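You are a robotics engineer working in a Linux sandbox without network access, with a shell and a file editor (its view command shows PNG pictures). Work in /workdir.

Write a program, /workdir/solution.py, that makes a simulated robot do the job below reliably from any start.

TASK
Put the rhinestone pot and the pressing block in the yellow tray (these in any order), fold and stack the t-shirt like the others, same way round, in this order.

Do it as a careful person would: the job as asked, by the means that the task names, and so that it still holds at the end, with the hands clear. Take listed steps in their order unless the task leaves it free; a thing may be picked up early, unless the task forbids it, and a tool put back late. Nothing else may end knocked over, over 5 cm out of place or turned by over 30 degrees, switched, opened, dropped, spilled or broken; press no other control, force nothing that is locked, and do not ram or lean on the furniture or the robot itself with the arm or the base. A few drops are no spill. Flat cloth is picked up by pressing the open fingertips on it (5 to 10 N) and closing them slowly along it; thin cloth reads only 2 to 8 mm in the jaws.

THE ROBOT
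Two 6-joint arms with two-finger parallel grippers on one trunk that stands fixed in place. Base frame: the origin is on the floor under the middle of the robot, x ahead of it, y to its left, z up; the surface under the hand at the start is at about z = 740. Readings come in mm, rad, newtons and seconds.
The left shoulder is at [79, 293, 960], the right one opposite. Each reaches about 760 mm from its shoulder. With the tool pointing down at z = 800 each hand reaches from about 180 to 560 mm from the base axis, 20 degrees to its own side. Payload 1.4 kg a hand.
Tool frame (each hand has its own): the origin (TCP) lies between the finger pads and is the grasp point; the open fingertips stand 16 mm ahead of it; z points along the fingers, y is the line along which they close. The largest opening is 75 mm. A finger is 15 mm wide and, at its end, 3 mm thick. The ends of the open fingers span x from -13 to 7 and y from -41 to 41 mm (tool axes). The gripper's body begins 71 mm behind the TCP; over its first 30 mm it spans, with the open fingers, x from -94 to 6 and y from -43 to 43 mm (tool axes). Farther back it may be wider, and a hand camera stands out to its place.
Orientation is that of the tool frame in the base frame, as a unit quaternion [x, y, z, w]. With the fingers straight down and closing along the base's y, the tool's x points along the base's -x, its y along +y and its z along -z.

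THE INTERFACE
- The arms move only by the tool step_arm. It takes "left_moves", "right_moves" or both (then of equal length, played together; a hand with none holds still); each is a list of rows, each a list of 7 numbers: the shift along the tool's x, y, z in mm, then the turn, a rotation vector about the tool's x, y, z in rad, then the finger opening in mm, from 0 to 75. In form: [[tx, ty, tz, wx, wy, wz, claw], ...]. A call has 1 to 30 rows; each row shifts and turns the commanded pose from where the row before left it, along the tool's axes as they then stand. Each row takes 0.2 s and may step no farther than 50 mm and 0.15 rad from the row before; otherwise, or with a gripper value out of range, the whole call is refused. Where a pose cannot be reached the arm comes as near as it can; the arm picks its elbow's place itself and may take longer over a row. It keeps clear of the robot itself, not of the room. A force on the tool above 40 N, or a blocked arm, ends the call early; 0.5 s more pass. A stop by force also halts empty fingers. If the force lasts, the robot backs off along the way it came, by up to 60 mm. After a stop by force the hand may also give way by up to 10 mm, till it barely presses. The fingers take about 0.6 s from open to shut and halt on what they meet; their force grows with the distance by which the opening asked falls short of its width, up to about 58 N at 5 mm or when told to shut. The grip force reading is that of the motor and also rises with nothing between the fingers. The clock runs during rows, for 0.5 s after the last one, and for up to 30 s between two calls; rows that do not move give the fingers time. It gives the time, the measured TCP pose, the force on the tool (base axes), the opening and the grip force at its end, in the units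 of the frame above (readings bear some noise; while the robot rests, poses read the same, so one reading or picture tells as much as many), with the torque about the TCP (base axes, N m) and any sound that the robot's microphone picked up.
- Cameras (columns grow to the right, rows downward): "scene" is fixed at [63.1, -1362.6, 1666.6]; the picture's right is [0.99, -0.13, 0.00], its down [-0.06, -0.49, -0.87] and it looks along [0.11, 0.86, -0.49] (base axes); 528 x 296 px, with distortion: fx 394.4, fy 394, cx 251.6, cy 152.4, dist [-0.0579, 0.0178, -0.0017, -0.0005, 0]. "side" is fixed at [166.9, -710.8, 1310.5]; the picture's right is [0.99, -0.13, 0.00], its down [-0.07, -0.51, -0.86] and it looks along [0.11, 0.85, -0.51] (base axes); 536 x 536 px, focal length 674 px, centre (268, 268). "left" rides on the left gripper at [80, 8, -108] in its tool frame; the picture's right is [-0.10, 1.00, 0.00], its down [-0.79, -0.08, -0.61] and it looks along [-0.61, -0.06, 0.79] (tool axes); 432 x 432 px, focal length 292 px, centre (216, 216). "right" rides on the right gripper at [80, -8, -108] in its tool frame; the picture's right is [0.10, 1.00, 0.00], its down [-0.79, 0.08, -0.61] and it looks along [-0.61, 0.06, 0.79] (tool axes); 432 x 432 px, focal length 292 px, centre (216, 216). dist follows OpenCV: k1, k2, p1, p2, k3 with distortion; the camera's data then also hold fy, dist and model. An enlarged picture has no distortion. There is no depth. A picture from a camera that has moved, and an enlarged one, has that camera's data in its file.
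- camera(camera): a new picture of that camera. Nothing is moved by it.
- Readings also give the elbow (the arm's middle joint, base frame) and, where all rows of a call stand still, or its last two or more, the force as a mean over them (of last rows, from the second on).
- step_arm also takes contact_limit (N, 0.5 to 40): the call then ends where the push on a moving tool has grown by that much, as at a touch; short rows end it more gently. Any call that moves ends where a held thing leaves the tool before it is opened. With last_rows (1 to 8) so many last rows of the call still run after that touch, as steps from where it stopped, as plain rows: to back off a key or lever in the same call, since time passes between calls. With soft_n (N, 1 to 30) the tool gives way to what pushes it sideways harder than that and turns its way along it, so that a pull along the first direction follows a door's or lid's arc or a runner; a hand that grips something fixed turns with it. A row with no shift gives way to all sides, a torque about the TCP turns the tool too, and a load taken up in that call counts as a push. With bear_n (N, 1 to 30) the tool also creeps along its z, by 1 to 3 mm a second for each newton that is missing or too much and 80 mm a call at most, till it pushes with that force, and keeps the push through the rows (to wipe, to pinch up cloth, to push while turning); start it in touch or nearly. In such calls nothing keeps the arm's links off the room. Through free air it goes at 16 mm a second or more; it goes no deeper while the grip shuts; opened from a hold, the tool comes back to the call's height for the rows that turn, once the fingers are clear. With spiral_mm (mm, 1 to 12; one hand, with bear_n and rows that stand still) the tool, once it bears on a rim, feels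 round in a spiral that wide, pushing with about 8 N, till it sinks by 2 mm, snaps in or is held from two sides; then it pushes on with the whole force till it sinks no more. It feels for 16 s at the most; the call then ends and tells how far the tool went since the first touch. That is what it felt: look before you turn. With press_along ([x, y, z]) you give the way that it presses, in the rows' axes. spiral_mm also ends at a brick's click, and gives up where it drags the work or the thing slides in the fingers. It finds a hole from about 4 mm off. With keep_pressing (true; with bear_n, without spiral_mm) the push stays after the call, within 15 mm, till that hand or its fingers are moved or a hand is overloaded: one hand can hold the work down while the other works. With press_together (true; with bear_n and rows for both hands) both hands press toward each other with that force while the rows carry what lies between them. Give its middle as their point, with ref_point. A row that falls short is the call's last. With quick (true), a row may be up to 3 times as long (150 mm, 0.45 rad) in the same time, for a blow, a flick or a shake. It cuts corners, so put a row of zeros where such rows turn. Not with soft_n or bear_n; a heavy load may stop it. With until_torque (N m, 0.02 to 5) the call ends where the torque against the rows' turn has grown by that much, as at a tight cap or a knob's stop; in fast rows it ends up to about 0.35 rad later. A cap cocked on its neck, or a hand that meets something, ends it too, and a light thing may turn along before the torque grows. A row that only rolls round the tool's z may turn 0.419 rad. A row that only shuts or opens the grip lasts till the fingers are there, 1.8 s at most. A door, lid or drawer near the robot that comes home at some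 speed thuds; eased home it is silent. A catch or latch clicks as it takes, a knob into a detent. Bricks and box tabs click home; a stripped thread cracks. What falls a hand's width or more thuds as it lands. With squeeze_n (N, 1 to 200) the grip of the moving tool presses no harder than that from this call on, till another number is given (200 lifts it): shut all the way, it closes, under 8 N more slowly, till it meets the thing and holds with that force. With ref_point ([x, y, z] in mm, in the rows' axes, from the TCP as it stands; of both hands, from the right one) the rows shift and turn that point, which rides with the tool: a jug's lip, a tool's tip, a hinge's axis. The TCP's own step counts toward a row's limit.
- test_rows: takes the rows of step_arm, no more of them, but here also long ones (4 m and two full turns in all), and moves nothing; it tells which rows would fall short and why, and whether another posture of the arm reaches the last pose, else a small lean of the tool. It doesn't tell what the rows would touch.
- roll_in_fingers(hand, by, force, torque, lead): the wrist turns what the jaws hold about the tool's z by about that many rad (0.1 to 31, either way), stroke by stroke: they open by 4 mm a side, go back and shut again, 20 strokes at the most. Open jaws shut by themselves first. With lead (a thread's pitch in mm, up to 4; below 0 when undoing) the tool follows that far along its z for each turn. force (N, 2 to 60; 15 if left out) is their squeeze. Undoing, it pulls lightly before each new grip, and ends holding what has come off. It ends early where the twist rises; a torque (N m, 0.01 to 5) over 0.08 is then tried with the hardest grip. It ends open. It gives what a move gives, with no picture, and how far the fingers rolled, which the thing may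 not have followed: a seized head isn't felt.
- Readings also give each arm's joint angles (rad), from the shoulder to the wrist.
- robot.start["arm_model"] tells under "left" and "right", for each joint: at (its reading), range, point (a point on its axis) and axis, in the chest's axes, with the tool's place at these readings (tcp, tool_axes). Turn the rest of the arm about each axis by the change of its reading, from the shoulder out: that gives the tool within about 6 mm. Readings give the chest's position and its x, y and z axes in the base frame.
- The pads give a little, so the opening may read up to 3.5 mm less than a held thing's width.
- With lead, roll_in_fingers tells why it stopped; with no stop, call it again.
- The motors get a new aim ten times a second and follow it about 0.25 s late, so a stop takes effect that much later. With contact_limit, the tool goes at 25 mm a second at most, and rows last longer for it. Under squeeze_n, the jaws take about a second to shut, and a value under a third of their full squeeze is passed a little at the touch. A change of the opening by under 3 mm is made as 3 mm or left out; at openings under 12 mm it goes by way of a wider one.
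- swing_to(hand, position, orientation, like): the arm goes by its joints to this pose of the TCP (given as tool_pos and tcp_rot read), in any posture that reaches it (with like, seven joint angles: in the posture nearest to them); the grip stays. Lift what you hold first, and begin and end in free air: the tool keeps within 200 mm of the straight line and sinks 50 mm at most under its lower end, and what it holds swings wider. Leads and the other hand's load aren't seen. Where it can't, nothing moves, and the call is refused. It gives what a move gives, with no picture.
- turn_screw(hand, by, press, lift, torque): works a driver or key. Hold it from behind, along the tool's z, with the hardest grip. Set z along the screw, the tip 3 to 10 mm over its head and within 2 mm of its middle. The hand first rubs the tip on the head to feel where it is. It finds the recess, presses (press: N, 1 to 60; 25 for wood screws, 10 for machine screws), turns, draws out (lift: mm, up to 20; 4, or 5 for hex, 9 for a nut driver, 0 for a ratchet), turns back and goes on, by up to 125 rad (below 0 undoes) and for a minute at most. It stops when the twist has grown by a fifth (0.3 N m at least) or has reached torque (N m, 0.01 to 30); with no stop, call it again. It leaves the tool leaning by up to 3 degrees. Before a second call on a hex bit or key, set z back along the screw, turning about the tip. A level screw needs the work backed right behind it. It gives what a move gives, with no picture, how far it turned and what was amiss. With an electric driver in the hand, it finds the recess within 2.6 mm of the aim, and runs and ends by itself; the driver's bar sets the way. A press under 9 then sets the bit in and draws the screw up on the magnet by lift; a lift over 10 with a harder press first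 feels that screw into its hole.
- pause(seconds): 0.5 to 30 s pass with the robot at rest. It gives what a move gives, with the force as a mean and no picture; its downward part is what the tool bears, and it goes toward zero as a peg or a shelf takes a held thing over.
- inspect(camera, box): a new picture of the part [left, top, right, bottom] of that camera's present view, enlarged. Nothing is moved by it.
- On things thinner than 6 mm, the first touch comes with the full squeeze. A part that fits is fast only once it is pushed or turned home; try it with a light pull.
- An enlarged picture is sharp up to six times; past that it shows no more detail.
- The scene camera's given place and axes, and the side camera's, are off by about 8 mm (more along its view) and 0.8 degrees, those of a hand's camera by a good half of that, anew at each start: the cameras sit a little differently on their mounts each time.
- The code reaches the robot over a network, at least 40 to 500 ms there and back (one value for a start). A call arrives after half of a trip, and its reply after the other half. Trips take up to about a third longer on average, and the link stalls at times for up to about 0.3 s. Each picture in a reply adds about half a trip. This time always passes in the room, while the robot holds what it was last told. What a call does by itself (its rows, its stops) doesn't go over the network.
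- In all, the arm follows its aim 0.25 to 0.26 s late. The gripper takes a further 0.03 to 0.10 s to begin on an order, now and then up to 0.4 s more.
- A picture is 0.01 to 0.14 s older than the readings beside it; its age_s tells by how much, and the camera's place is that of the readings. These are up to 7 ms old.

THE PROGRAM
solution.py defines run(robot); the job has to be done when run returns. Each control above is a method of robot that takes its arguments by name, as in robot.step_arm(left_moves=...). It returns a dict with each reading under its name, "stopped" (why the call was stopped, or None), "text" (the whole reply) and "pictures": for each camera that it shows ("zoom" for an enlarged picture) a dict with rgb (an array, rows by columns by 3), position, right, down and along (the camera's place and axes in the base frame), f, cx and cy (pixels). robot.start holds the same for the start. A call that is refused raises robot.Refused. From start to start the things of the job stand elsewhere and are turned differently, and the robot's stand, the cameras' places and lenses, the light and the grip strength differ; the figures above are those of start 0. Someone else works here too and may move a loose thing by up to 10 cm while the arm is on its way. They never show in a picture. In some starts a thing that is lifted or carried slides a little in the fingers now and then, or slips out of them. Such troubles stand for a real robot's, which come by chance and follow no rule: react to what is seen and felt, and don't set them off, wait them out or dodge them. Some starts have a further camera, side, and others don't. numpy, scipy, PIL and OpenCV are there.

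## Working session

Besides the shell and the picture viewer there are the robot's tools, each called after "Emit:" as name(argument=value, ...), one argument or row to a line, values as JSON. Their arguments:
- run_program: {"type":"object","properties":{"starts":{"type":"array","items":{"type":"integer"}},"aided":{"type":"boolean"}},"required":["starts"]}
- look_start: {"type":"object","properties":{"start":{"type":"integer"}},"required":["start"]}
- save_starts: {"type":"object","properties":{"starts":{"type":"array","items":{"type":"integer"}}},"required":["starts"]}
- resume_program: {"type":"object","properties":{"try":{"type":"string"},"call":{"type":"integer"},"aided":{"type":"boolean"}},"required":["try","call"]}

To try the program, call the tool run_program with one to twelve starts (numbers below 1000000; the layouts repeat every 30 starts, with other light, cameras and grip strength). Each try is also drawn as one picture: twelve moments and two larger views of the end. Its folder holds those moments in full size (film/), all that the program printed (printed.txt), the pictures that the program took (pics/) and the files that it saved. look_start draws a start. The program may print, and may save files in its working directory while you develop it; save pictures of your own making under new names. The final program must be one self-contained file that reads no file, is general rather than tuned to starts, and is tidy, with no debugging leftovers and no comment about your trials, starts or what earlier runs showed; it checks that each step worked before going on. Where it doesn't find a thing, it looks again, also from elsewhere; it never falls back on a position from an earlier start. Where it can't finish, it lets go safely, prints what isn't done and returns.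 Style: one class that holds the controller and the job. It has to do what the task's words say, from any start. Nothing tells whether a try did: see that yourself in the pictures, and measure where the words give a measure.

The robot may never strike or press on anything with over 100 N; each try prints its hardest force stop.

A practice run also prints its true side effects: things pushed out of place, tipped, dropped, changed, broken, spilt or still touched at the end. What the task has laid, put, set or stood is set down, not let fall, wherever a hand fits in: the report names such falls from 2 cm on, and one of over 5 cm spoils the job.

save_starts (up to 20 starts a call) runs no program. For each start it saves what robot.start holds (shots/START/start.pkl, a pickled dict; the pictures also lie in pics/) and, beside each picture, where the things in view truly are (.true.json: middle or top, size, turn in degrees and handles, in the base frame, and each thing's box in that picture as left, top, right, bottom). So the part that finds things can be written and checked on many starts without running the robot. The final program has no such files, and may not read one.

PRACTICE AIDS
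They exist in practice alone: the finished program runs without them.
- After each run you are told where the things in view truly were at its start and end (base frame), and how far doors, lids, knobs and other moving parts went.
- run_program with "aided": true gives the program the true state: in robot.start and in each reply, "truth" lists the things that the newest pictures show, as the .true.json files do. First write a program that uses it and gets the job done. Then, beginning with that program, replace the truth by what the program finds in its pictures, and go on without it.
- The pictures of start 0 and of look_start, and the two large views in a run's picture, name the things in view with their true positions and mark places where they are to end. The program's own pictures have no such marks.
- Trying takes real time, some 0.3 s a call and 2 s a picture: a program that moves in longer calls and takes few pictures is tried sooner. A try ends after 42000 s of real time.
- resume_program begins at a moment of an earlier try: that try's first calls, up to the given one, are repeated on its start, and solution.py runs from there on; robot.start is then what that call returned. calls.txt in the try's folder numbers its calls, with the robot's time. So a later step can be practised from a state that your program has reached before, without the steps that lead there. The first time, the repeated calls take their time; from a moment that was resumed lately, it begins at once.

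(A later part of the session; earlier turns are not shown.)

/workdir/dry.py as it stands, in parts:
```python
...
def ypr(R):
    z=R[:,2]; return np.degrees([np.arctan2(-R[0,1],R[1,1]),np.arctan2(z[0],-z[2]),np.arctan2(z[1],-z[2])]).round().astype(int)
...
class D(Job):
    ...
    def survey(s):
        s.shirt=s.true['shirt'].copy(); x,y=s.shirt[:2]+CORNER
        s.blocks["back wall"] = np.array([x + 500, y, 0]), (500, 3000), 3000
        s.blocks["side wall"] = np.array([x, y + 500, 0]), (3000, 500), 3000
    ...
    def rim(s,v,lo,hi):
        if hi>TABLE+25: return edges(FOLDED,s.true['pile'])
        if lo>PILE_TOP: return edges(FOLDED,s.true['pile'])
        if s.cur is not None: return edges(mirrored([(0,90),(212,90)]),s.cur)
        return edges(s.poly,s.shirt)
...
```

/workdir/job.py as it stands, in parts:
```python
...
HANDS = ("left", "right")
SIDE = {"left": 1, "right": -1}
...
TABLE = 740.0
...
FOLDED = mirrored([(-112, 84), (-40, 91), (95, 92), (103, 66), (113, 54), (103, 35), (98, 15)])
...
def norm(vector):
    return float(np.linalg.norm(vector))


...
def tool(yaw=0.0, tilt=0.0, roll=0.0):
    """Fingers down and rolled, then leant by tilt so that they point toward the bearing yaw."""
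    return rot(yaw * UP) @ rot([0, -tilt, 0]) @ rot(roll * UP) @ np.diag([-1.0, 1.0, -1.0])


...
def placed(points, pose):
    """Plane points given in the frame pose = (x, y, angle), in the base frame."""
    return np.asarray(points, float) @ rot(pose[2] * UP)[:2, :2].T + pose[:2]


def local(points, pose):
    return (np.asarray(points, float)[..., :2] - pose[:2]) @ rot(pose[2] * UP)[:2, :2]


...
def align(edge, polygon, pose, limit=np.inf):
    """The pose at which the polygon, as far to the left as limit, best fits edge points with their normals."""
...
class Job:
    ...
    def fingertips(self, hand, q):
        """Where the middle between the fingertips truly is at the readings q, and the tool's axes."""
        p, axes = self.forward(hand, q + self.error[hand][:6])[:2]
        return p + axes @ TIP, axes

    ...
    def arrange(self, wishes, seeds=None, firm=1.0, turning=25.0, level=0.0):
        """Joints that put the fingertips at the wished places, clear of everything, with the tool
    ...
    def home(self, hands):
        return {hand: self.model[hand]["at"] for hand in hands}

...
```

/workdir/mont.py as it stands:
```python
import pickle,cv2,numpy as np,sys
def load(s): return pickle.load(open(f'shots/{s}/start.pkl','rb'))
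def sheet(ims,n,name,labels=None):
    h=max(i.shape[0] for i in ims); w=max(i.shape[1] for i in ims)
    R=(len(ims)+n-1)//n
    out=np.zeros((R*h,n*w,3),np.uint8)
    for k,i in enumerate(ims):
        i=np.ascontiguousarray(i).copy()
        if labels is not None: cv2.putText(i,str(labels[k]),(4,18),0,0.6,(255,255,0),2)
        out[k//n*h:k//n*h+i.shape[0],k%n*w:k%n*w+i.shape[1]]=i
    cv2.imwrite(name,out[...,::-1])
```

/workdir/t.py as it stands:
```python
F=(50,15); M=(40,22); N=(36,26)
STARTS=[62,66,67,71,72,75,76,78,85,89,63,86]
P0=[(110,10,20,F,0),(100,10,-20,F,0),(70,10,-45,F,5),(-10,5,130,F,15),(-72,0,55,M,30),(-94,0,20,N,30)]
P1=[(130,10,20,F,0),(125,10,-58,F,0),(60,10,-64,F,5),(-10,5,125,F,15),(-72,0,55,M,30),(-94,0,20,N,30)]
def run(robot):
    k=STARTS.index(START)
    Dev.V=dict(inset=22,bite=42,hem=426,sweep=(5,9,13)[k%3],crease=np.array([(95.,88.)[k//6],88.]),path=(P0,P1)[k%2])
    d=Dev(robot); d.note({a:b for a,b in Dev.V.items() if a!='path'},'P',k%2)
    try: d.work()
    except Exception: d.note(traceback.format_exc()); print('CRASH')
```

View /workdir/v.png

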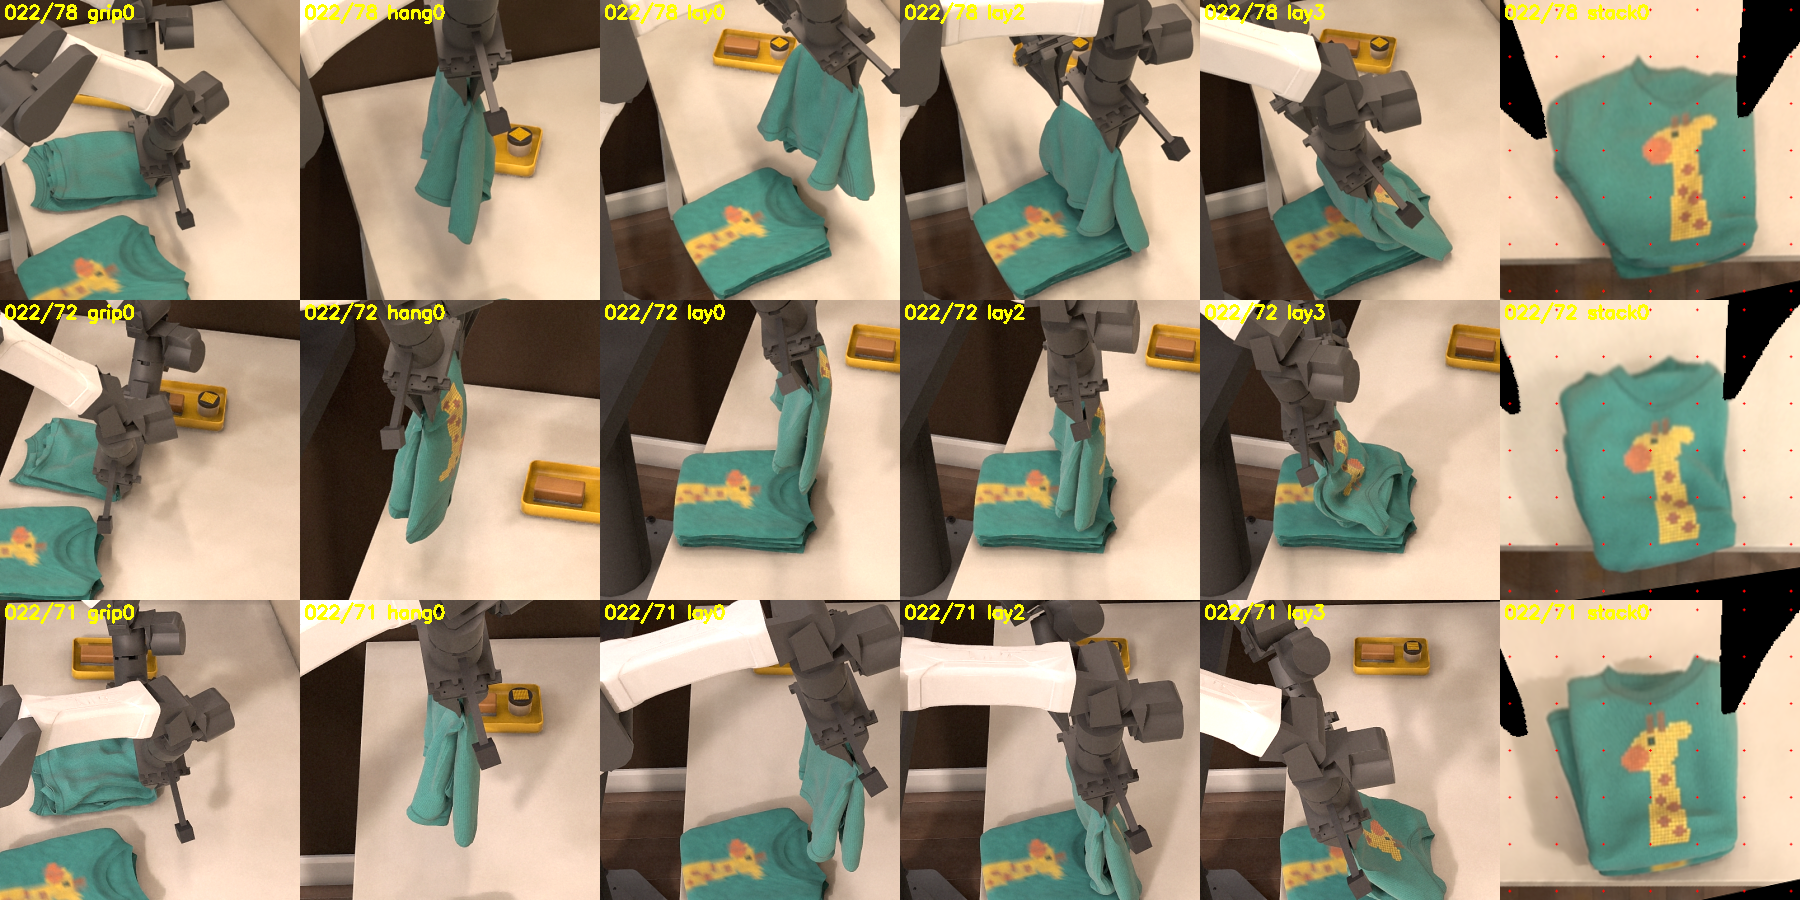

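```bash
cd /workdir && cat > c7.py <<'E'
import glob,pickle,sys,re,numpy as np
from job import *
np.set_printoptions(suppress=True,precision=0)
J=Job.__new__(Job)
def tips(edge,pose,length):
    p=local(edge,pose); p=p[(p[:,0]>length-45)&(p[:,0]<length+25)&(np.abs(p[:,1])<110)]
    vs=np.arange(-40,41.); out=[]
    prof=lambda v: np.interp(np.abs(v),[0,15,35,54,66,95],[98,98,103,113,103,95])
    for v in vs:
        q=p[np.abs(p[:,1]-v)<72]; r=q[:,0]-prof(q[:,1]-v); r=r-np.polyval(np.polyfit(q[:,1],r,1),q[:,1]); out.append(np.mean(np.minimum(np.abs(r),6)))
    return vs[np.argmin(out)],min(out)
for run in sys.argv[1:]:
  for d in sorted(glob.glob(f'runs/{int(run):03d}_*'),key=lambda d:int(d.split('start')[1])):
    fs=sorted(glob.glob(d+'/t*_pack.png'))
    if not fs: continue
    i=int(fs[-1].split('/t')[1].split('_')[0]); v=pickle.load(open(glob.glob(f'{d}/v{i-1:02d}_*')[0],'rb'))
    t=[t for t in v['truth'] if t['name']=='teal t-shirt'][0]
    J.hidden={v['hand']:v['hidden']}; v['rgb']=cv2.GaussianBlur(v['rgb'].astype(np.float32),(0,0),0.8)
    R=pickle.load(open(d+'/ready.pkl','rb')); pose,length=R['packet'],R['length']
    edge=J.rim([v],TABLE+4,TABLE+14); p=local(edge,pose)
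    near=(p[:,0]>length-35)&(p[:,0]<length+25)&(np.abs(p[:,1])<85)
    try: fit=align(edge[near],FOLDED,np.r_[placed([length-113,0],pose),pose[2]]); a=local(placed([98,0],fit),pose)
    except RuntimeError: a=None
    c=np.array(t['corners']); n=np.array(t['neck']); o=np.argsort(np.linalg.norm(c-n,axis=1)); m=c[o[2:]].mean(0)
    f=local(c[o[2:]],pose); f=f[np.argsort(f[:,1])]
    print(d[5:],'true neck',local(n,pose),'fold',f.ravel(),'rel %.0f'%(local(n,pose)-local(m,pose))[1],'align',a,'tips %.0f %.1f'%tips(edge,pose,length),'len %.0f'%length)
E
python c7.py 22 19
python - <<'E'
import numpy as np
from dry import *
d=D(3); d.survey()
for x,y,a,half in ((253,-38,7.4,55),(240,-20,0,55),(240,10,-8,54),(240,-40,9,60),(262,-50,10,54),(310,20,-8,54),(310,-40,9,54)):
    pose=np.array([x,y,rad(a)]); W={h:(np.r_[placed([13,s*half],pose),743],tool(pose[2]-s*np.pi/2,rad(30))) for h,s in SIDE.items()}
    q,f=d.arrange(W,d.home(HANDS),level=300); o=[ypr(d.fingertips(h,q[h])[1]).tolist() for h in HANDS]
    q,f2=d.arrange(W,d.home(HANDS)); o2=[ypr(d.fingertips(h,q[h])[1]).tolist() for h in HANDS]
    q,f3=d.arrange(W,d.arrange(W,d.home(HANDS),0.1,400)[0],level=300); print(x,y,a,o,round(f),o2,round(f2),[ypr(d.fingertips(h,q[h])[1]).tolist() for h in HANDS],round(f3))
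E
```

```text
022_start62 true neck [216.  -4.] fold [ 19. -89.   3.  86.] rel -2 align [223.  -5.] tips -4 0.7 len 234
022_start63 true neck [163.  15.] fold [ 32. -66.  11.  99.] rel -1 align None tips -29 3.6 len 257
022_start66 true neck [222.  26.] fold [ 12. -73.  12. 102.] rel 11 align [218.  15.] tips 14 1.1 len 230
022_start67 true neck [225.   1.] fold [ 11. -76.  18.  88.] rel -5 align [223.  -2.] tips -2 1.0 len 235
022_start71 true neck [215.   6.] fold [  7. -75.   9.  90.] rel -1 align [217.   2.] tips 1 1.0 len 228
022_start72 true neck [234.  24.] fold [ 26. -78.  30.  88.] rel 19 align [221.  20.] tips 7 3.6 len 232
022_start75 true neck [231.   2.] fold [ 18. -76.  11.  88.] rel -4 align [223.  -1.] tips -2 0.8 len 234
022_start76 true neck [227.  10.] fold [ 25. -94.  21.  81.] rel 17 align [216.  13.] tips 12 1.2 len 227
022_start78 true neck [234.  12.] fold [ 18. -67.  23.  97.] rel -3 align [223.   1.] tips 1 1.3 len 235
022_start85 true neck [219.   2.] fold [ 13. -91.   4.  81.] rel 7 align [220.   3.] tips 3 0.8 len 232
022_start86 true neck [228.   0.] fold [ 11. -80.   9.  86.] rel -3 align [226.   1.] tips 0 0.8 len 238
022_start89 true neck [224.  -4.] fold [ 11. -71.  11.  78.] rel -7 align [221.  -6.] tips -5 0.9 len 234
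019_start30 true neck [225.  23.] fold [ 11. -76.  16.  90.] rel 16 align [225.  19.] tips 13 2.6 len 237
019_start32 true neck [216.  10.] fold [  1. -72.   3.  93.] rel -1 align [226.   4.] tips 3 0.8 len 237
019_start36 true neck [222.  -2.] fold [ 25. -71.  17.  94.] rel -14 align [219. -11.] tips -9 1.0 len 231
019_start37 true neck [218.   4.] fold [ 28. -88.  20.  88.] rel 4 align [214.   3.] tips 2 0.8 len 226
019_start38 true neck [220.   7.] fold [ 15. -82.   7.  80.] rel 7 align [219.   9.] tips 8 0.9 len 231
019_start41 true neck [224.   1.] fold [ 10. -76.  15.  90.] rel -6 align [223.  -7.] tips -7 0.8 len 234
019_start44 true neck [243.  -7.] fold [ 25. -70.  18.  96.] rel -20 align [231. -12.] tips -13 1.1 len 245
019_start45 true neck [213.   4.] fold [ 30. -81.  14.  91.] rel -1 align [212.   4.] tips 5 1.7 len 225
019_start46 true neck [228.   8.] fold [ 33. -88.  27.  76.] rel 14 align [213.  11.] tips 8 1.2 len 225
019_start47 true neck [224.  -9.] fold [  6. -82.  22.  83.] rel -10 align [225.  -9.] tips -10 0.8 len 237
019_start50 true neck [216.  25.] fold [  2. -84.   6.  80.] rel 28 align [220.  29.] tips 14 3.9 len 231
253 -38 7.4 [[-83, 4, -30], [97, -4, 30]] 0 [[-83, 4, -30], [97, -4, 30]] 0 [[-83, 4, -30], [97, -4, 30]] 0
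240 -20 0 [[-10, -7, 0], [-11, -23, 6]] 13 [[-90, 0, -30], [90, 0, 30]] 0 [[-90, 0, -30], [90, 0, 30]] 0
240 10 -8 [[-98, -5, -31], [82, 5, 31]] 0 [[-98, -5, -31], [82, 5, 31]] 0 [[-98, -5, -31], [82, 5, 31]] 0
240 -40 9 [[-81, 5, -30], [99, -5, 30]] 0 [[-81, 5, -30], [99, -5, 30]] 0 [[-81, 5, -30], [99, -5, 30]] 0
262 -50 10 [[-80, 6, -30], [100, -6, 30]] 0 [[-80, 6, -30], [100, -6, 30]] 0 [[-80, 6, -30], [100, -6, 30]] 0
310 20 -8 [[-98, -5, -31], [82, 5, 31]] 0 [[-98, -5, -31], [82, 5, 31]] 0 [[-98, -5, -31], [82, 5, 31]] 0
310 -40 9 [[-81, 5, -31], [99, -5, 31]] 0 [[-81, 5, -31], [99, -5, 31]] 0 [[-81, 5, -31], [99, -5, 31]] 0
```

```bash
cd /workdir && wc -l job.py dev.py t.py && sed -n 1,420p job.py
```

```text
 1078 job.py
   73 dev.py
   10 t.py
 1161 total
"""Puts the rhinestone pot and the pressing block in the tray, then folds the t-shirt and stacks it.

Both sides of the shirt are folded in and the hem is laid over the collar. The packet is spun round on
the table, hung from its fold and laid on the pile, which brings the collar to the top. That takes both
hands, so the pile is slid to where both reach and slid back afterwards.

Lengths are in mm. A pose on the table is (x, y, angle); a shirt's angle points toward its collar.
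"""
from contextlib import suppress

import cv2
import numpy as np
from numpy import radians as rad
from scipy.optimize import least_squares
from scipy.spatial import cKDTree
from scipy.spatial.transform import Rotation

HANDS = ("left", "right")
SIDE = {"left": 1, "right": -1}
OTHER = {"left": "right", "right": "left"}
JOINTS = [0, 1, 3, 4, 5, 6]
UP = np.array([0.0, 0.0, 1.0])
TABLE = 740.0
PILE_TOP = TABLE + 42
TIP = np.array([-3.0, 0.0, 16.0])
ELBOW = 0.55
LAG = np.array([0.004, 0.014, 0.014, 0.010, 0.012, 0.011])
STIFFNESS = np.array([80.0, 80.0, 80.0, 10.0, 10.0, 10.0])
FINGERTIPS = np.array([[4.5, -39.3, 16.0], [4.5, 39.3, 16.0]])
# Spheres that cover an arm: link (upper arm, forearm, wrist, tool), centre and radius; the last two are the fingers.
HULL = np.array([(0, 200, 0, 0, 45), (0, 275, 0, 0, 65), (1, 58, -45, 0, 65), (1, 145, -25, 0, 38), (1, 200, -11, 0, 40),
                 (1, 245, 0, 0, 51), (2, 31, 3, 0, 45), (2, 95, -22, 0, 38), (3, -45, 0, -154, 35), (3, -45, 0, -110, 33),
                 (3, -80, -42, -64, 18), (3, -80, 42, -64, 18), (3, -8, -50, -66, 18), (3, -8, 50, -66, 18),
                 (3, 20, 0, -118, 14), (3, 55, 0, -118, 14), (3, 90, 0, -118, 20), (3, -30, 0, -35, 24), (3, -3, 0, 0, 20)])


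def mirrored(half):
    return np.vstack([half, np.array(half)[::-1] * [1, -1]]).astype(float)


def oblong(length, width):
    return mirrored([(-length / 2, width / 2), (length / 2, width / 2)])


SHIRT = mirrored([(0, 167), (262, 167), (247, 206), (337, 262), (347, 257), (382, 198), (409, 142), (440, 66),
                  (452, 54), (441, 35), (436, 15)])
FOLDED = mirrored([(-112, 84), (-40, 91), (95, 92), (103, 66), (113, 54), (103, 35), (98, 15)])
LID = 21 * np.c_[np.cos(rad(np.arange(0, 360, 15))), np.sin(rad(np.arange(0, 360, 15)))]
# What is looked for: its colour, its outline and holes from above, between which heights, and the angles to try.
LOOKS = dict(shirt=("teal", [SHIRT], (3, 3), np.arange(-30, 31, 5)),
             pile=("teal", [FOLDED], (10, 32), np.arange(-45, 46, 5)),
             stack=("teal", [FOLDED], (10, 56), np.arange(-30, 31, 5)),
             tray=("yellow", [oblong(170, 110)], (4, 24), np.arange(-90, 90, 3)),
             pot=("dark", [LID, oblong(28, 28)], (31, 33), np.arange(0, 90, 10)),
             block=("brown", [oblong(75, 36)], (9, 26), np.arange(-90, 90, 5)))
# What goes in the tray: half length and half width, and its place along the tray.
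LOOSE = dict(pot=(np.array([21.0, 21.0]), 46), block=(np.array([37.5, 18.0]), -28))
TRAY = np.array([85.0, 55.0])
# The table stands in a corner: how far the walls are behind and to the left of the flat shirt's hem.
CORNER = np.array([575.0, 605.0])
# How far from the shirt's middle the side folds run, at the hem and at the shoulder.
CREASE = np.array([95.0, 86.0])


def rot(vector):
    return cv2.Rodrigues(np.asarray(vector, float))[0]


def rotvec(matrix):
    return Rotation.from_matrix(matrix).as_rotvec()


def norm(vector):
    return float(np.linalg.norm(vector))


def heading(angle):
    return np.array([np.cos(angle), np.sin(angle), 0.0])


def bearing(vector):
    return float(np.arctan2(vector[1], vector[0]))


def wrap(angle, period=2 * np.pi):
    return (angle + period / 2) % period - period / 2


def tool(yaw=0.0, tilt=0.0, roll=0.0):
    """Fingers down and rolled, then leant by tilt so that they point toward the bearing yaw."""
    return rot(yaw * UP) @ rot([0, -tilt, 0]) @ rot(roll * UP) @ np.diag([-1.0, 1.0, -1.0])


def blend(a, b, share):
    return a @ rot(rotvec(a.T @ b) * share)


def placed(points, pose):
    """Plane points given in the frame pose = (x, y, angle), in the base frame."""
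    return np.asarray(points, float) @ rot(pose[2] * UP)[:2, :2].T + pose[:2]


def local(points, pose):
    return (np.asarray(points, float)[..., :2] - pose[:2]) @ rot(pose[2] * UP)[:2, :2]


def block_gap(block, points):
    """Distances of points from a block (pose, half sizes, top), and the ways in which they grow."""
    pose, half, top = block
    flat = local(points, pose)
    beyond = np.c_[np.abs(flat) - half, points[:, 2] - top]
    away = np.where(beyond.max(1, keepdims=True) > 0, np.maximum(beyond, 0), beyond == beyond.max(1, keepdims=True))
    away /= np.linalg.norm(away, axis=1)[:, None]
    return (away * beyond).sum(1), (away * np.c_[np.sign(flat), np.ones(len(flat))]) @ rot(pose[2] * UP).T


def outline_points(polygon):
    """Points a millimetre apart along a clockwise polygon, with their outward normals."""
    points, normals = [], []
    for a, b in zip(polygon, np.roll(polygon, -1, 0)):
        n = int(norm(b - a)) + 1
        points.append(a + (b - a) * ((np.arange(n) + 0.5) / n)[:, None])
        normals.append(np.tile([a[1] - b[1], b[0] - a[0]], (n, 1)) / norm(b - a))
    return np.vstack(points), np.vstack(normals)


def align(edge, polygon, pose, limit=np.inf):
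    """The pose at which the polygon, as far to the left as limit, best fits edge points with their normals."""
    points, normals = outline_points(polygon)
    points, normals = points[points[:, 1] < limit], normals[points[:, 1] < limit]
    tree = cKDTree(np.c_[points, 30 * normals])
    for gate in (45, 35, 25, 18, 14, 12):
        distance, index = tree.query(np.c_[local(edge, pose), 30 * local(edge[:, 2:], pose * [0, 0, 1])])
        seen, index = edge[distance < gate], index[distance < gate]
        if len(seen) < 60:
            raise RuntimeError("the cloth does not lie where it should")
        pose = least_squares(lambda x: ((local(seen, x) - points[index]) * normals[index]).sum(1), pose,
                             loss="cauchy", f_scale=gate / 6, x_scale=[1, 1, 0.005]).x
    return pose


def border(edge, pose, axis, sign, near, span, gate=45):
    """Where the side that faces one way of an axis of pose lies at both ends of a span (at near, if unseen)."""
    points, normals = local(edge, pose), local(edge[:, 2:], pose * [0, 0, 1])
    share = (points[:, 1 - axis] - span[0]) / (span[1] - span[0])
    use = (sign * normals[:, axis] > 0.7) & (share > 0) & (share < 1) & (np.abs(points[:, axis] - near) < gate)
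    if use.sum() < 20:
        return np.full(2, float(near))
    share, value = share[use], points[use, axis]
    return least_squares(lambda x: np.r_[x[0] * (1 - share) + x[1] * share - value, 0.3 * (x[1] - x[0])],
                         [np.median(value)] * 2, loss="soft_l1", f_scale=3).x


def fit_folded(edge, pose, length):
    """For folded cloth whose lower edge has its middle about at pose: that pose, the cloth's length,
    and where its left and right sides lie at both ends."""
    edge = edge[(np.abs(local(edge, pose) - [length / 2, 0]) < [length / 2 + 60, 135]).all(1)]
    if len(edge) < 200:
        raise RuntimeError("the t-shirt does not lie where it should")
    turn = np.angle(np.sum(((edge[:, 2] + 1j * edge[:, 3]) * np.exp(-1j * pose[2])) ** 4)) / 4
    pose = np.r_[placed([length / 2, 0], pose) - length / 2 * heading(pose[2] + turn)[:2], pose[2] + turn]
    for gate in (60, 35, 35):
        sides = np.array([border(edge, pose, 1, side, 90 * side, (10, length - 20), gate) for side in (1, -1)])
        lower = border(edge, pose, 0, -1, 0, (-70, 70), gate)
        turn = (np.diff(sides.mean(0)) * length - np.diff(lower) * 140)[0] / (length ** 2 + 140 ** 2)
        pose = np.r_[placed([lower.mean(), sides.mean() - turn * length / 2], pose), pose[2] + turn]
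    return pose, float(np.percentile(local(edge, pose)[:, 0], 96)), sides


def project(view, points):
    q = (points - view["position"]) @ view["axes"]
    depth = np.where(q[..., 2:] > 1, q[..., 2:], np.nan)
    return view["centre"] + view["f"] * q[..., :2] / depth


def ground(view, pixels, z):
    rays = np.c_[(pixels - view["centre"]) / view["f"], np.ones(len(pixels))] @ view["axes"].T
    return view["position"] + rays * ((z - view["position"][2]) / np.minimum(rays[:, 2], -1e-3))[:, None]


def tealness(rgb):
    return (rgb[..., 1] - rgb[..., 0]) / (rgb[..., 1] + rgb[..., 0] + 12)


class Job:
    def __init__(self, robot):
        self.robot = robot
        self.now = robot.start
        self.model, self.error, self.aim, self.joints, self.drag, self.width = ({} for _ in range(6))
        self.hidden, self.seen, self.shirt, self.corner = {}, {}, None, np.array([900.0, 700.0])
        self.blocks = dict(stand=(np.zeros(3), (158, 450), 880), table=(np.zeros(3), (2000, 2000), TABLE))
        for hand in HANDS:
            self.load_model(hand, robot.start["arm_model"][hand])
            self.blocks[hand] = np.r_[self.model[hand]["points"][0, :2], 0], (58, 50), 970
            self.error[hand] = np.zeros(12)
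            self.width[hand] = min(75.0, self.now[hand + "_width"])
            self.resync(hand)

    # ---- kinematics

    def load_model(self, hand, model):
        chest = np.array(self.now["chest position"])
        axes = np.array(model["axis"])[JOINTS]
        limits = np.array(model["range"])[JOINTS] + [0.05, -0.05]
        limits[2, 0] = ELBOW
        self.model[hand] = dict(
            at=np.array(model["at"])[JOINTS], limits=limits, points=np.array(model["point"])[JOINTS] + chest,
            axes=axes / np.linalg.norm(axes, axis=1)[:, None], tcp=np.array(model["tcp"]) + chest,
            tool=Rotation.from_matrix(np.array(model["tool_axes"]).T).as_matrix())

    def forward(self, hand, q):
        """TCP, tool axes, joint places and joint axes at the angles q."""
        m = self.model[hand]
        turn, shift, points, axes = np.eye(3), np.zeros(3), [], []
        for point, axis, angle in zip(m["points"], m["axes"], q - m["at"]):
            points.append(turn @ point + shift)
            axes.append(turn @ axis)
            turn = turn @ rot(axis * angle)
            shift = points[-1] - turn @ point
        return turn @ m["tcp"] + shift, turn @ m["tool"], np.array(points), np.array(axes)

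    def fingertips(self, hand, q):
        """Where the middle between the fingertips truly is at the readings q, and the tool's axes."""
        p, axes = self.forward(hand, q + self.error[hand][:6])[:2]
        return p + axes @ TIP, axes

    def read_joints(self, hand):
        return np.array(self.now[hand + "_joint angles"])[JOINTS]

    def pose(self, hand):
        return self.fingertips(hand, self.read_joints(hand))

    def goal(self, hand):
        return self.fingertips(hand, self.joints[hand])

    def arrange(self, wishes, seeds=None, firm=1.0, turning=25.0, level=0.0):
        """Joints that put the fingertips at the wished places, clear of everything, with the tool
        turned as nearly as wished; and by how many mm that fails."""
        q = {**self.joints, **(seeds or {})}
        link, radius = HULL[:, 0].astype(int), HULL[:, 4]
        moved = np.arange(6) <= np.array([1, 2, 3, 5])[link][:, None]
        low, high = np.vstack([self.model[hand]["limits"] for hand in HANDS]).T
        free = np.repeat([hand in wishes for hand in HANDS], 6)
        x = np.clip(np.r_[q["left"], q["right"]], low, high)
        for _ in range(80):
            rows, wants, centres, rates, fault = [], [], [], [], 0.0
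            for n, hand in enumerate(HANDS):
                p, axes, points, spins = self.forward(hand, x[6 * n:6 * n + 6] + self.error[hand][:6])
                own = np.eye(12)[6 * n:6 * n + 6]
                along = points[2:5] - points[1:4]
                along /= np.linalg.norm(along, axis=1)[:, None]
                frames = np.r_[np.stack([along, np.cross(spins[1:4], along), spins[1:4]], -1), [axes]]
                centre = np.einsum("kij,kj->ki", frames[link], HULL[:, 1:4]) + np.r_[points[1:4], [p]][link]
                rate = np.einsum("kji,jm->kim", np.cross(spins, centre[:, None] - points) * moved[..., None], own)
                centres.append(centre)
                rates.append(rate)
                if hand not in wishes:
                    continue
                tip = p + axes @ TIP
                miss = wishes[hand][0] - tip
                rows += [firm * np.cross(spins, tip - points).T @ own, turning * spins.T @ own,
                         level * np.cross(spins, axes[:, 1]).T[2:] @ own]
                wants += [firm * miss, turning * rotvec(wishes[hand][1] @ axes.T), [-level * axes[2, 1]]]
                fault = max(fault, firm * norm(miss))
                for name, block in self.blocks.items():
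                    gap, away = block_gap(block, centre)
                    lack = np.where(np.arange(len(gap)) < len(gap) - 2 * (name == "table" or name in HANDS), radius + 12 - gap, 0)
                    rows.append(np.einsum("ki,kim->km", away, rate)[lack > 0])
                    wants.append(lack[lack > 0])
                    fault = max(fault, lack.max())
            apart = centres[0][:, None] - centres[1]
            distance = np.linalg.norm(apart, axis=-1)
            lack = radius[:, None] + radius + 22 - distance
            i, j = np.nonzero(lack > 0)
            rows.append(np.einsum("ki,kim->km", apart[i, j] / distance[i, j, None], rates[0][i] - rates[1][j]))
            wants.append(lack[i, j])
            jac, want = np.vstack(rows), np.concatenate(wants)
            fault = max(fault, lack.max())
            slope = jac.T @ want
            jac = jac * (free & ~((x <= low) & (slope < 0)) & ~((x >= high) & (slope > 0)))
            step = np.linalg.solve(jac.T @ jac + (400 + 250 * firm * fault) * np.eye(12), jac.T @ want)
            x, before = np.clip(x + step * 0.12 / max(0.12, np.abs(step).max()), low, high), x
            if norm(x - before) < 4e-4:
                break
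        return {hand: x[6 * n:6 * n + 6] for n, hand in enumerate(HANDS) if hand in wishes}, fault

    def home(self, hands):
        return {hand: self.model[hand]["at"] for hand in hands}

    # ---- moving

    def resync(self, hand):
        self.joints[hand] = self.read_joints(hand)
        self.aim[hand] = self.forward(hand, self.joints[hand])[:2]
        self.drag[hand] = np.zeros(6)

    def anchor(self, hand):
        """After a move that was cut short, make the commanded pose a known one again."""
        self.resync(hand)
        like = list(self.now[hand + "_joint angles"])
        like[3] = max(like[3], ELBOW)
        with suppress(self.robot.Refused):
            self.now = self.robot.swing_to(hand=hand, position=list(self.now[hand + "_tool_pos"]),
                                           orientation=list(self.now[hand + "_tcp_rot"]), like=like)
        self.joints[hand] = self.read_joints(hand)

    def send(self, tracks, **options):
        """Play (joints, opening, push) samples, with joint friction and give fed forward; False if stopped."""
        poses = {}
        for hand, track in tracks.items():
            poses[hand] = [(*self.aim[hand], self.width[hand])]
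            for q, width, push in track:
                self.drag[hand] = np.clip(self.drag[hand] + (q - self.joints[hand]) / 0.006, -1, 1)
                self.joints[hand] = q
                p, axes, points, spins = self.forward(hand, q)
                torque = np.cross(spins, p + axes @ TIP - points) @ (-push * UP) / 1000
                aim = q + LAG * self.drag[hand] + torque / STIFFNESS
                limits = self.model[hand]["limits"] + [-0.04, 0.04]
                poses[hand].append((*self.forward(hand, np.clip(aim, *limits.T))[:2], width))
            self.aim[hand], self.width[hand] = poses[hand][-1][:2], poses[hand][-1][2]
        rows = {hand: [] for hand in tracks}
        count = len(next(iter(tracks.values())))
        for i in range(count):
            legs = {hand: (path[i], path[i + 1]) for hand, path in poses.items()}
            parts = 1 + int(max(max(norm(b[0] - a[0]) / 49, norm(rotvec(a[1].T @ b[1])) / 0.147)
                                for a, b in legs.values()))
            for hand, (a, b) in legs.items():
                turn = rotvec(a[1].T @ b[1]) / parts
                for k in range(parts):
                    shift = (a[1] @ rot(turn * k)).T @ (b[0] - a[0]) / parts
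                    rows[hand].append([float(x) for x in (*shift, *turn, np.clip(b[2], 0, 75))])
        for first in range(0, len(next(iter(rows.values()))), 30):
            self.now = self.robot.step_arm(**{hand + "_moves": rows[hand][first:first + 30] for hand in rows}, **options)
            stopped = self.now["stopped"]
            if stopped or "short by" in self.now["text"]:
                self.note("TROUBLE", self.now["text"])  # dev
                for hand in rows:
                    self.anchor(hand)
                if stopped or count == 1:
                    return not stopped
                reached = np.argmin([sum(norm(track[i][0] - self.joints[hand]) for hand, track in tracks.items())
                                     for i in range(count)])
                return self.send({hand: track[min(reached + 2, count - 1):] for hand, track in tracks.items()}, **options)
        return True

    def follow(self, paths, level=0.0, **options):
        """Run along (fingertip place, axes, opening, push) samples, one per row."""
        tracks, q = {hand: [] for hand in paths}, None
        for samples in zip(*paths.values()):
            wishes = dict(zip(paths, samples))
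            q, fault = self.arrange(wishes, q, level=level)
            if fault > 5: self.note("FAULT", round(fault), [w[0].round() for w in wishes.values()])  # dev
            for hand, wish in wishes.items():
                tracks[hand].append((q[hand], *wish[2:]))
        return self.send(tracks, **options)

    def line(self, targets, step=30.0, rows=1, rest=0, push=(0.0, 0.0), **options):
        """Straight lines to (fingertip place, axes, opening); None keeps a part as it is."""
        ends = {}
        for hand, target in targets.items():
            start = (*self.goal(hand), self.width[hand])
            end = [a if b is None else b for a, b in zip(start, target)]
            ends[hand] = start, end
            rows = max(rows, int(norm(end[0] - start[0]) / step) + 1, int(norm(rotvec(start[1].T @ end[1])) / 0.11) + 1)
        shares = np.r_[np.arange(1, rows + 1) / rows, np.ones(rest)]
        return self.follow({
            hand: [(a[0] + (b[0] - a[0]) * t, blend(a[1], b[1], t), a[2] + (b[2] - a[2]) * t,
                    push[0] + (push[1] - push[0]) * t) for t in shares] for hand, (a, b) in ends.items()}, **options)

    def shift(self, hands, by, back=0.0, **options):
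        """Move the hands by a vector, and back along their fingers."""
        return self.line({hand: (self.goal(hand)[0] + by - back * self.goal(hand)[1][:, 2], None, None)
                          for hand in hands}, **options)

    def jaws(self, hands, opening, **options):
        return self.line({hand: (None, None, opening) for hand in hands}, **options)

    def travel(self, targets, rest=2):
        """Move through free air by the joints, giving way where the arms would come too close."""
        wishes = {hand: (np.array(p, float), axes) for hand, (p, axes, _) in targets.items()}
        ends, fault = self.arrange(wishes, self.home(wishes))
        if fault > 5: self.note("FAULT goal", round(fault), [w[0].round() for w in wishes.values()])  # dev
        for _ in range(3):
            rows = 1 + int(max(max(np.abs(q - self.joints[hand]).max() / 0.12,
                                   norm(wishes[hand][0] - self.goal(hand)[0]) / 42) for hand, q in ends.items()))
            tracks, q = {hand: [] for hand in ends}, None
            for t in np.r_[np.arange(1, rows + 1) / rows, np.ones(rest)]:
                between = {hand: self.joints[hand] + (end - self.joints[hand]) * t for hand, end in ends.items()}
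                q, fault = self.arrange({hand: self.fingertips(hand, between[hand]) for hand in ends}, q or between, 0.15)
                if fault > 10: self.note("FAULT way", round(fault))  # dev
                for hand, (_, _, opening) in targets.items():
                    tracks[hand].append((q[hand] if t < 1 else ends[hand], opening, 0.0))
            if self.send(tracks):
                return
            self.shift(ends, 40 * UP)
        raise RuntimeError("an arm's way is blocked")

    def park(self, *hands):
        for hand in hands:
            place = np.array([260.0, 400.0 * SIDE[hand] - 50, 945.0])
            if self.goal(hand)[0][2] < 880:
                self.shift([hand], (900 - self.goal(hand)[0][2]) * UP)
            if norm(self.goal(hand)[0] - place) > 20:
                self.travel({hand: (place, tool(), 75.0)}, rest=0)

    # ---- seeing

    def look(self, hand):
        return self.view(hand, self.robot.camera(camera=hand)["pictures"][hand])

    def peek(self, hand, target, yaw=None, height=1130.0):
        """The views (one, or none if out of reach) that have the table point target ahead of the fingers."""
        self.park(OTHER[hand])
        if yaw is None:
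            yaw = bearing(target[:2] - self.model[hand]["points"][0, :2]) / 2
        for z in np.arange(height, 940, -20.0):
            for tilt in rad([0, 8, 16, 24]):
                axes = tool(yaw, tilt)
                sight = axes @ [-0.36, 0, 0.93]
                p = np.r_[target[:2], TABLE] + sight * (z - TABLE) / sight[2] - axes @ ([80, 0, -108] - TIP)
```

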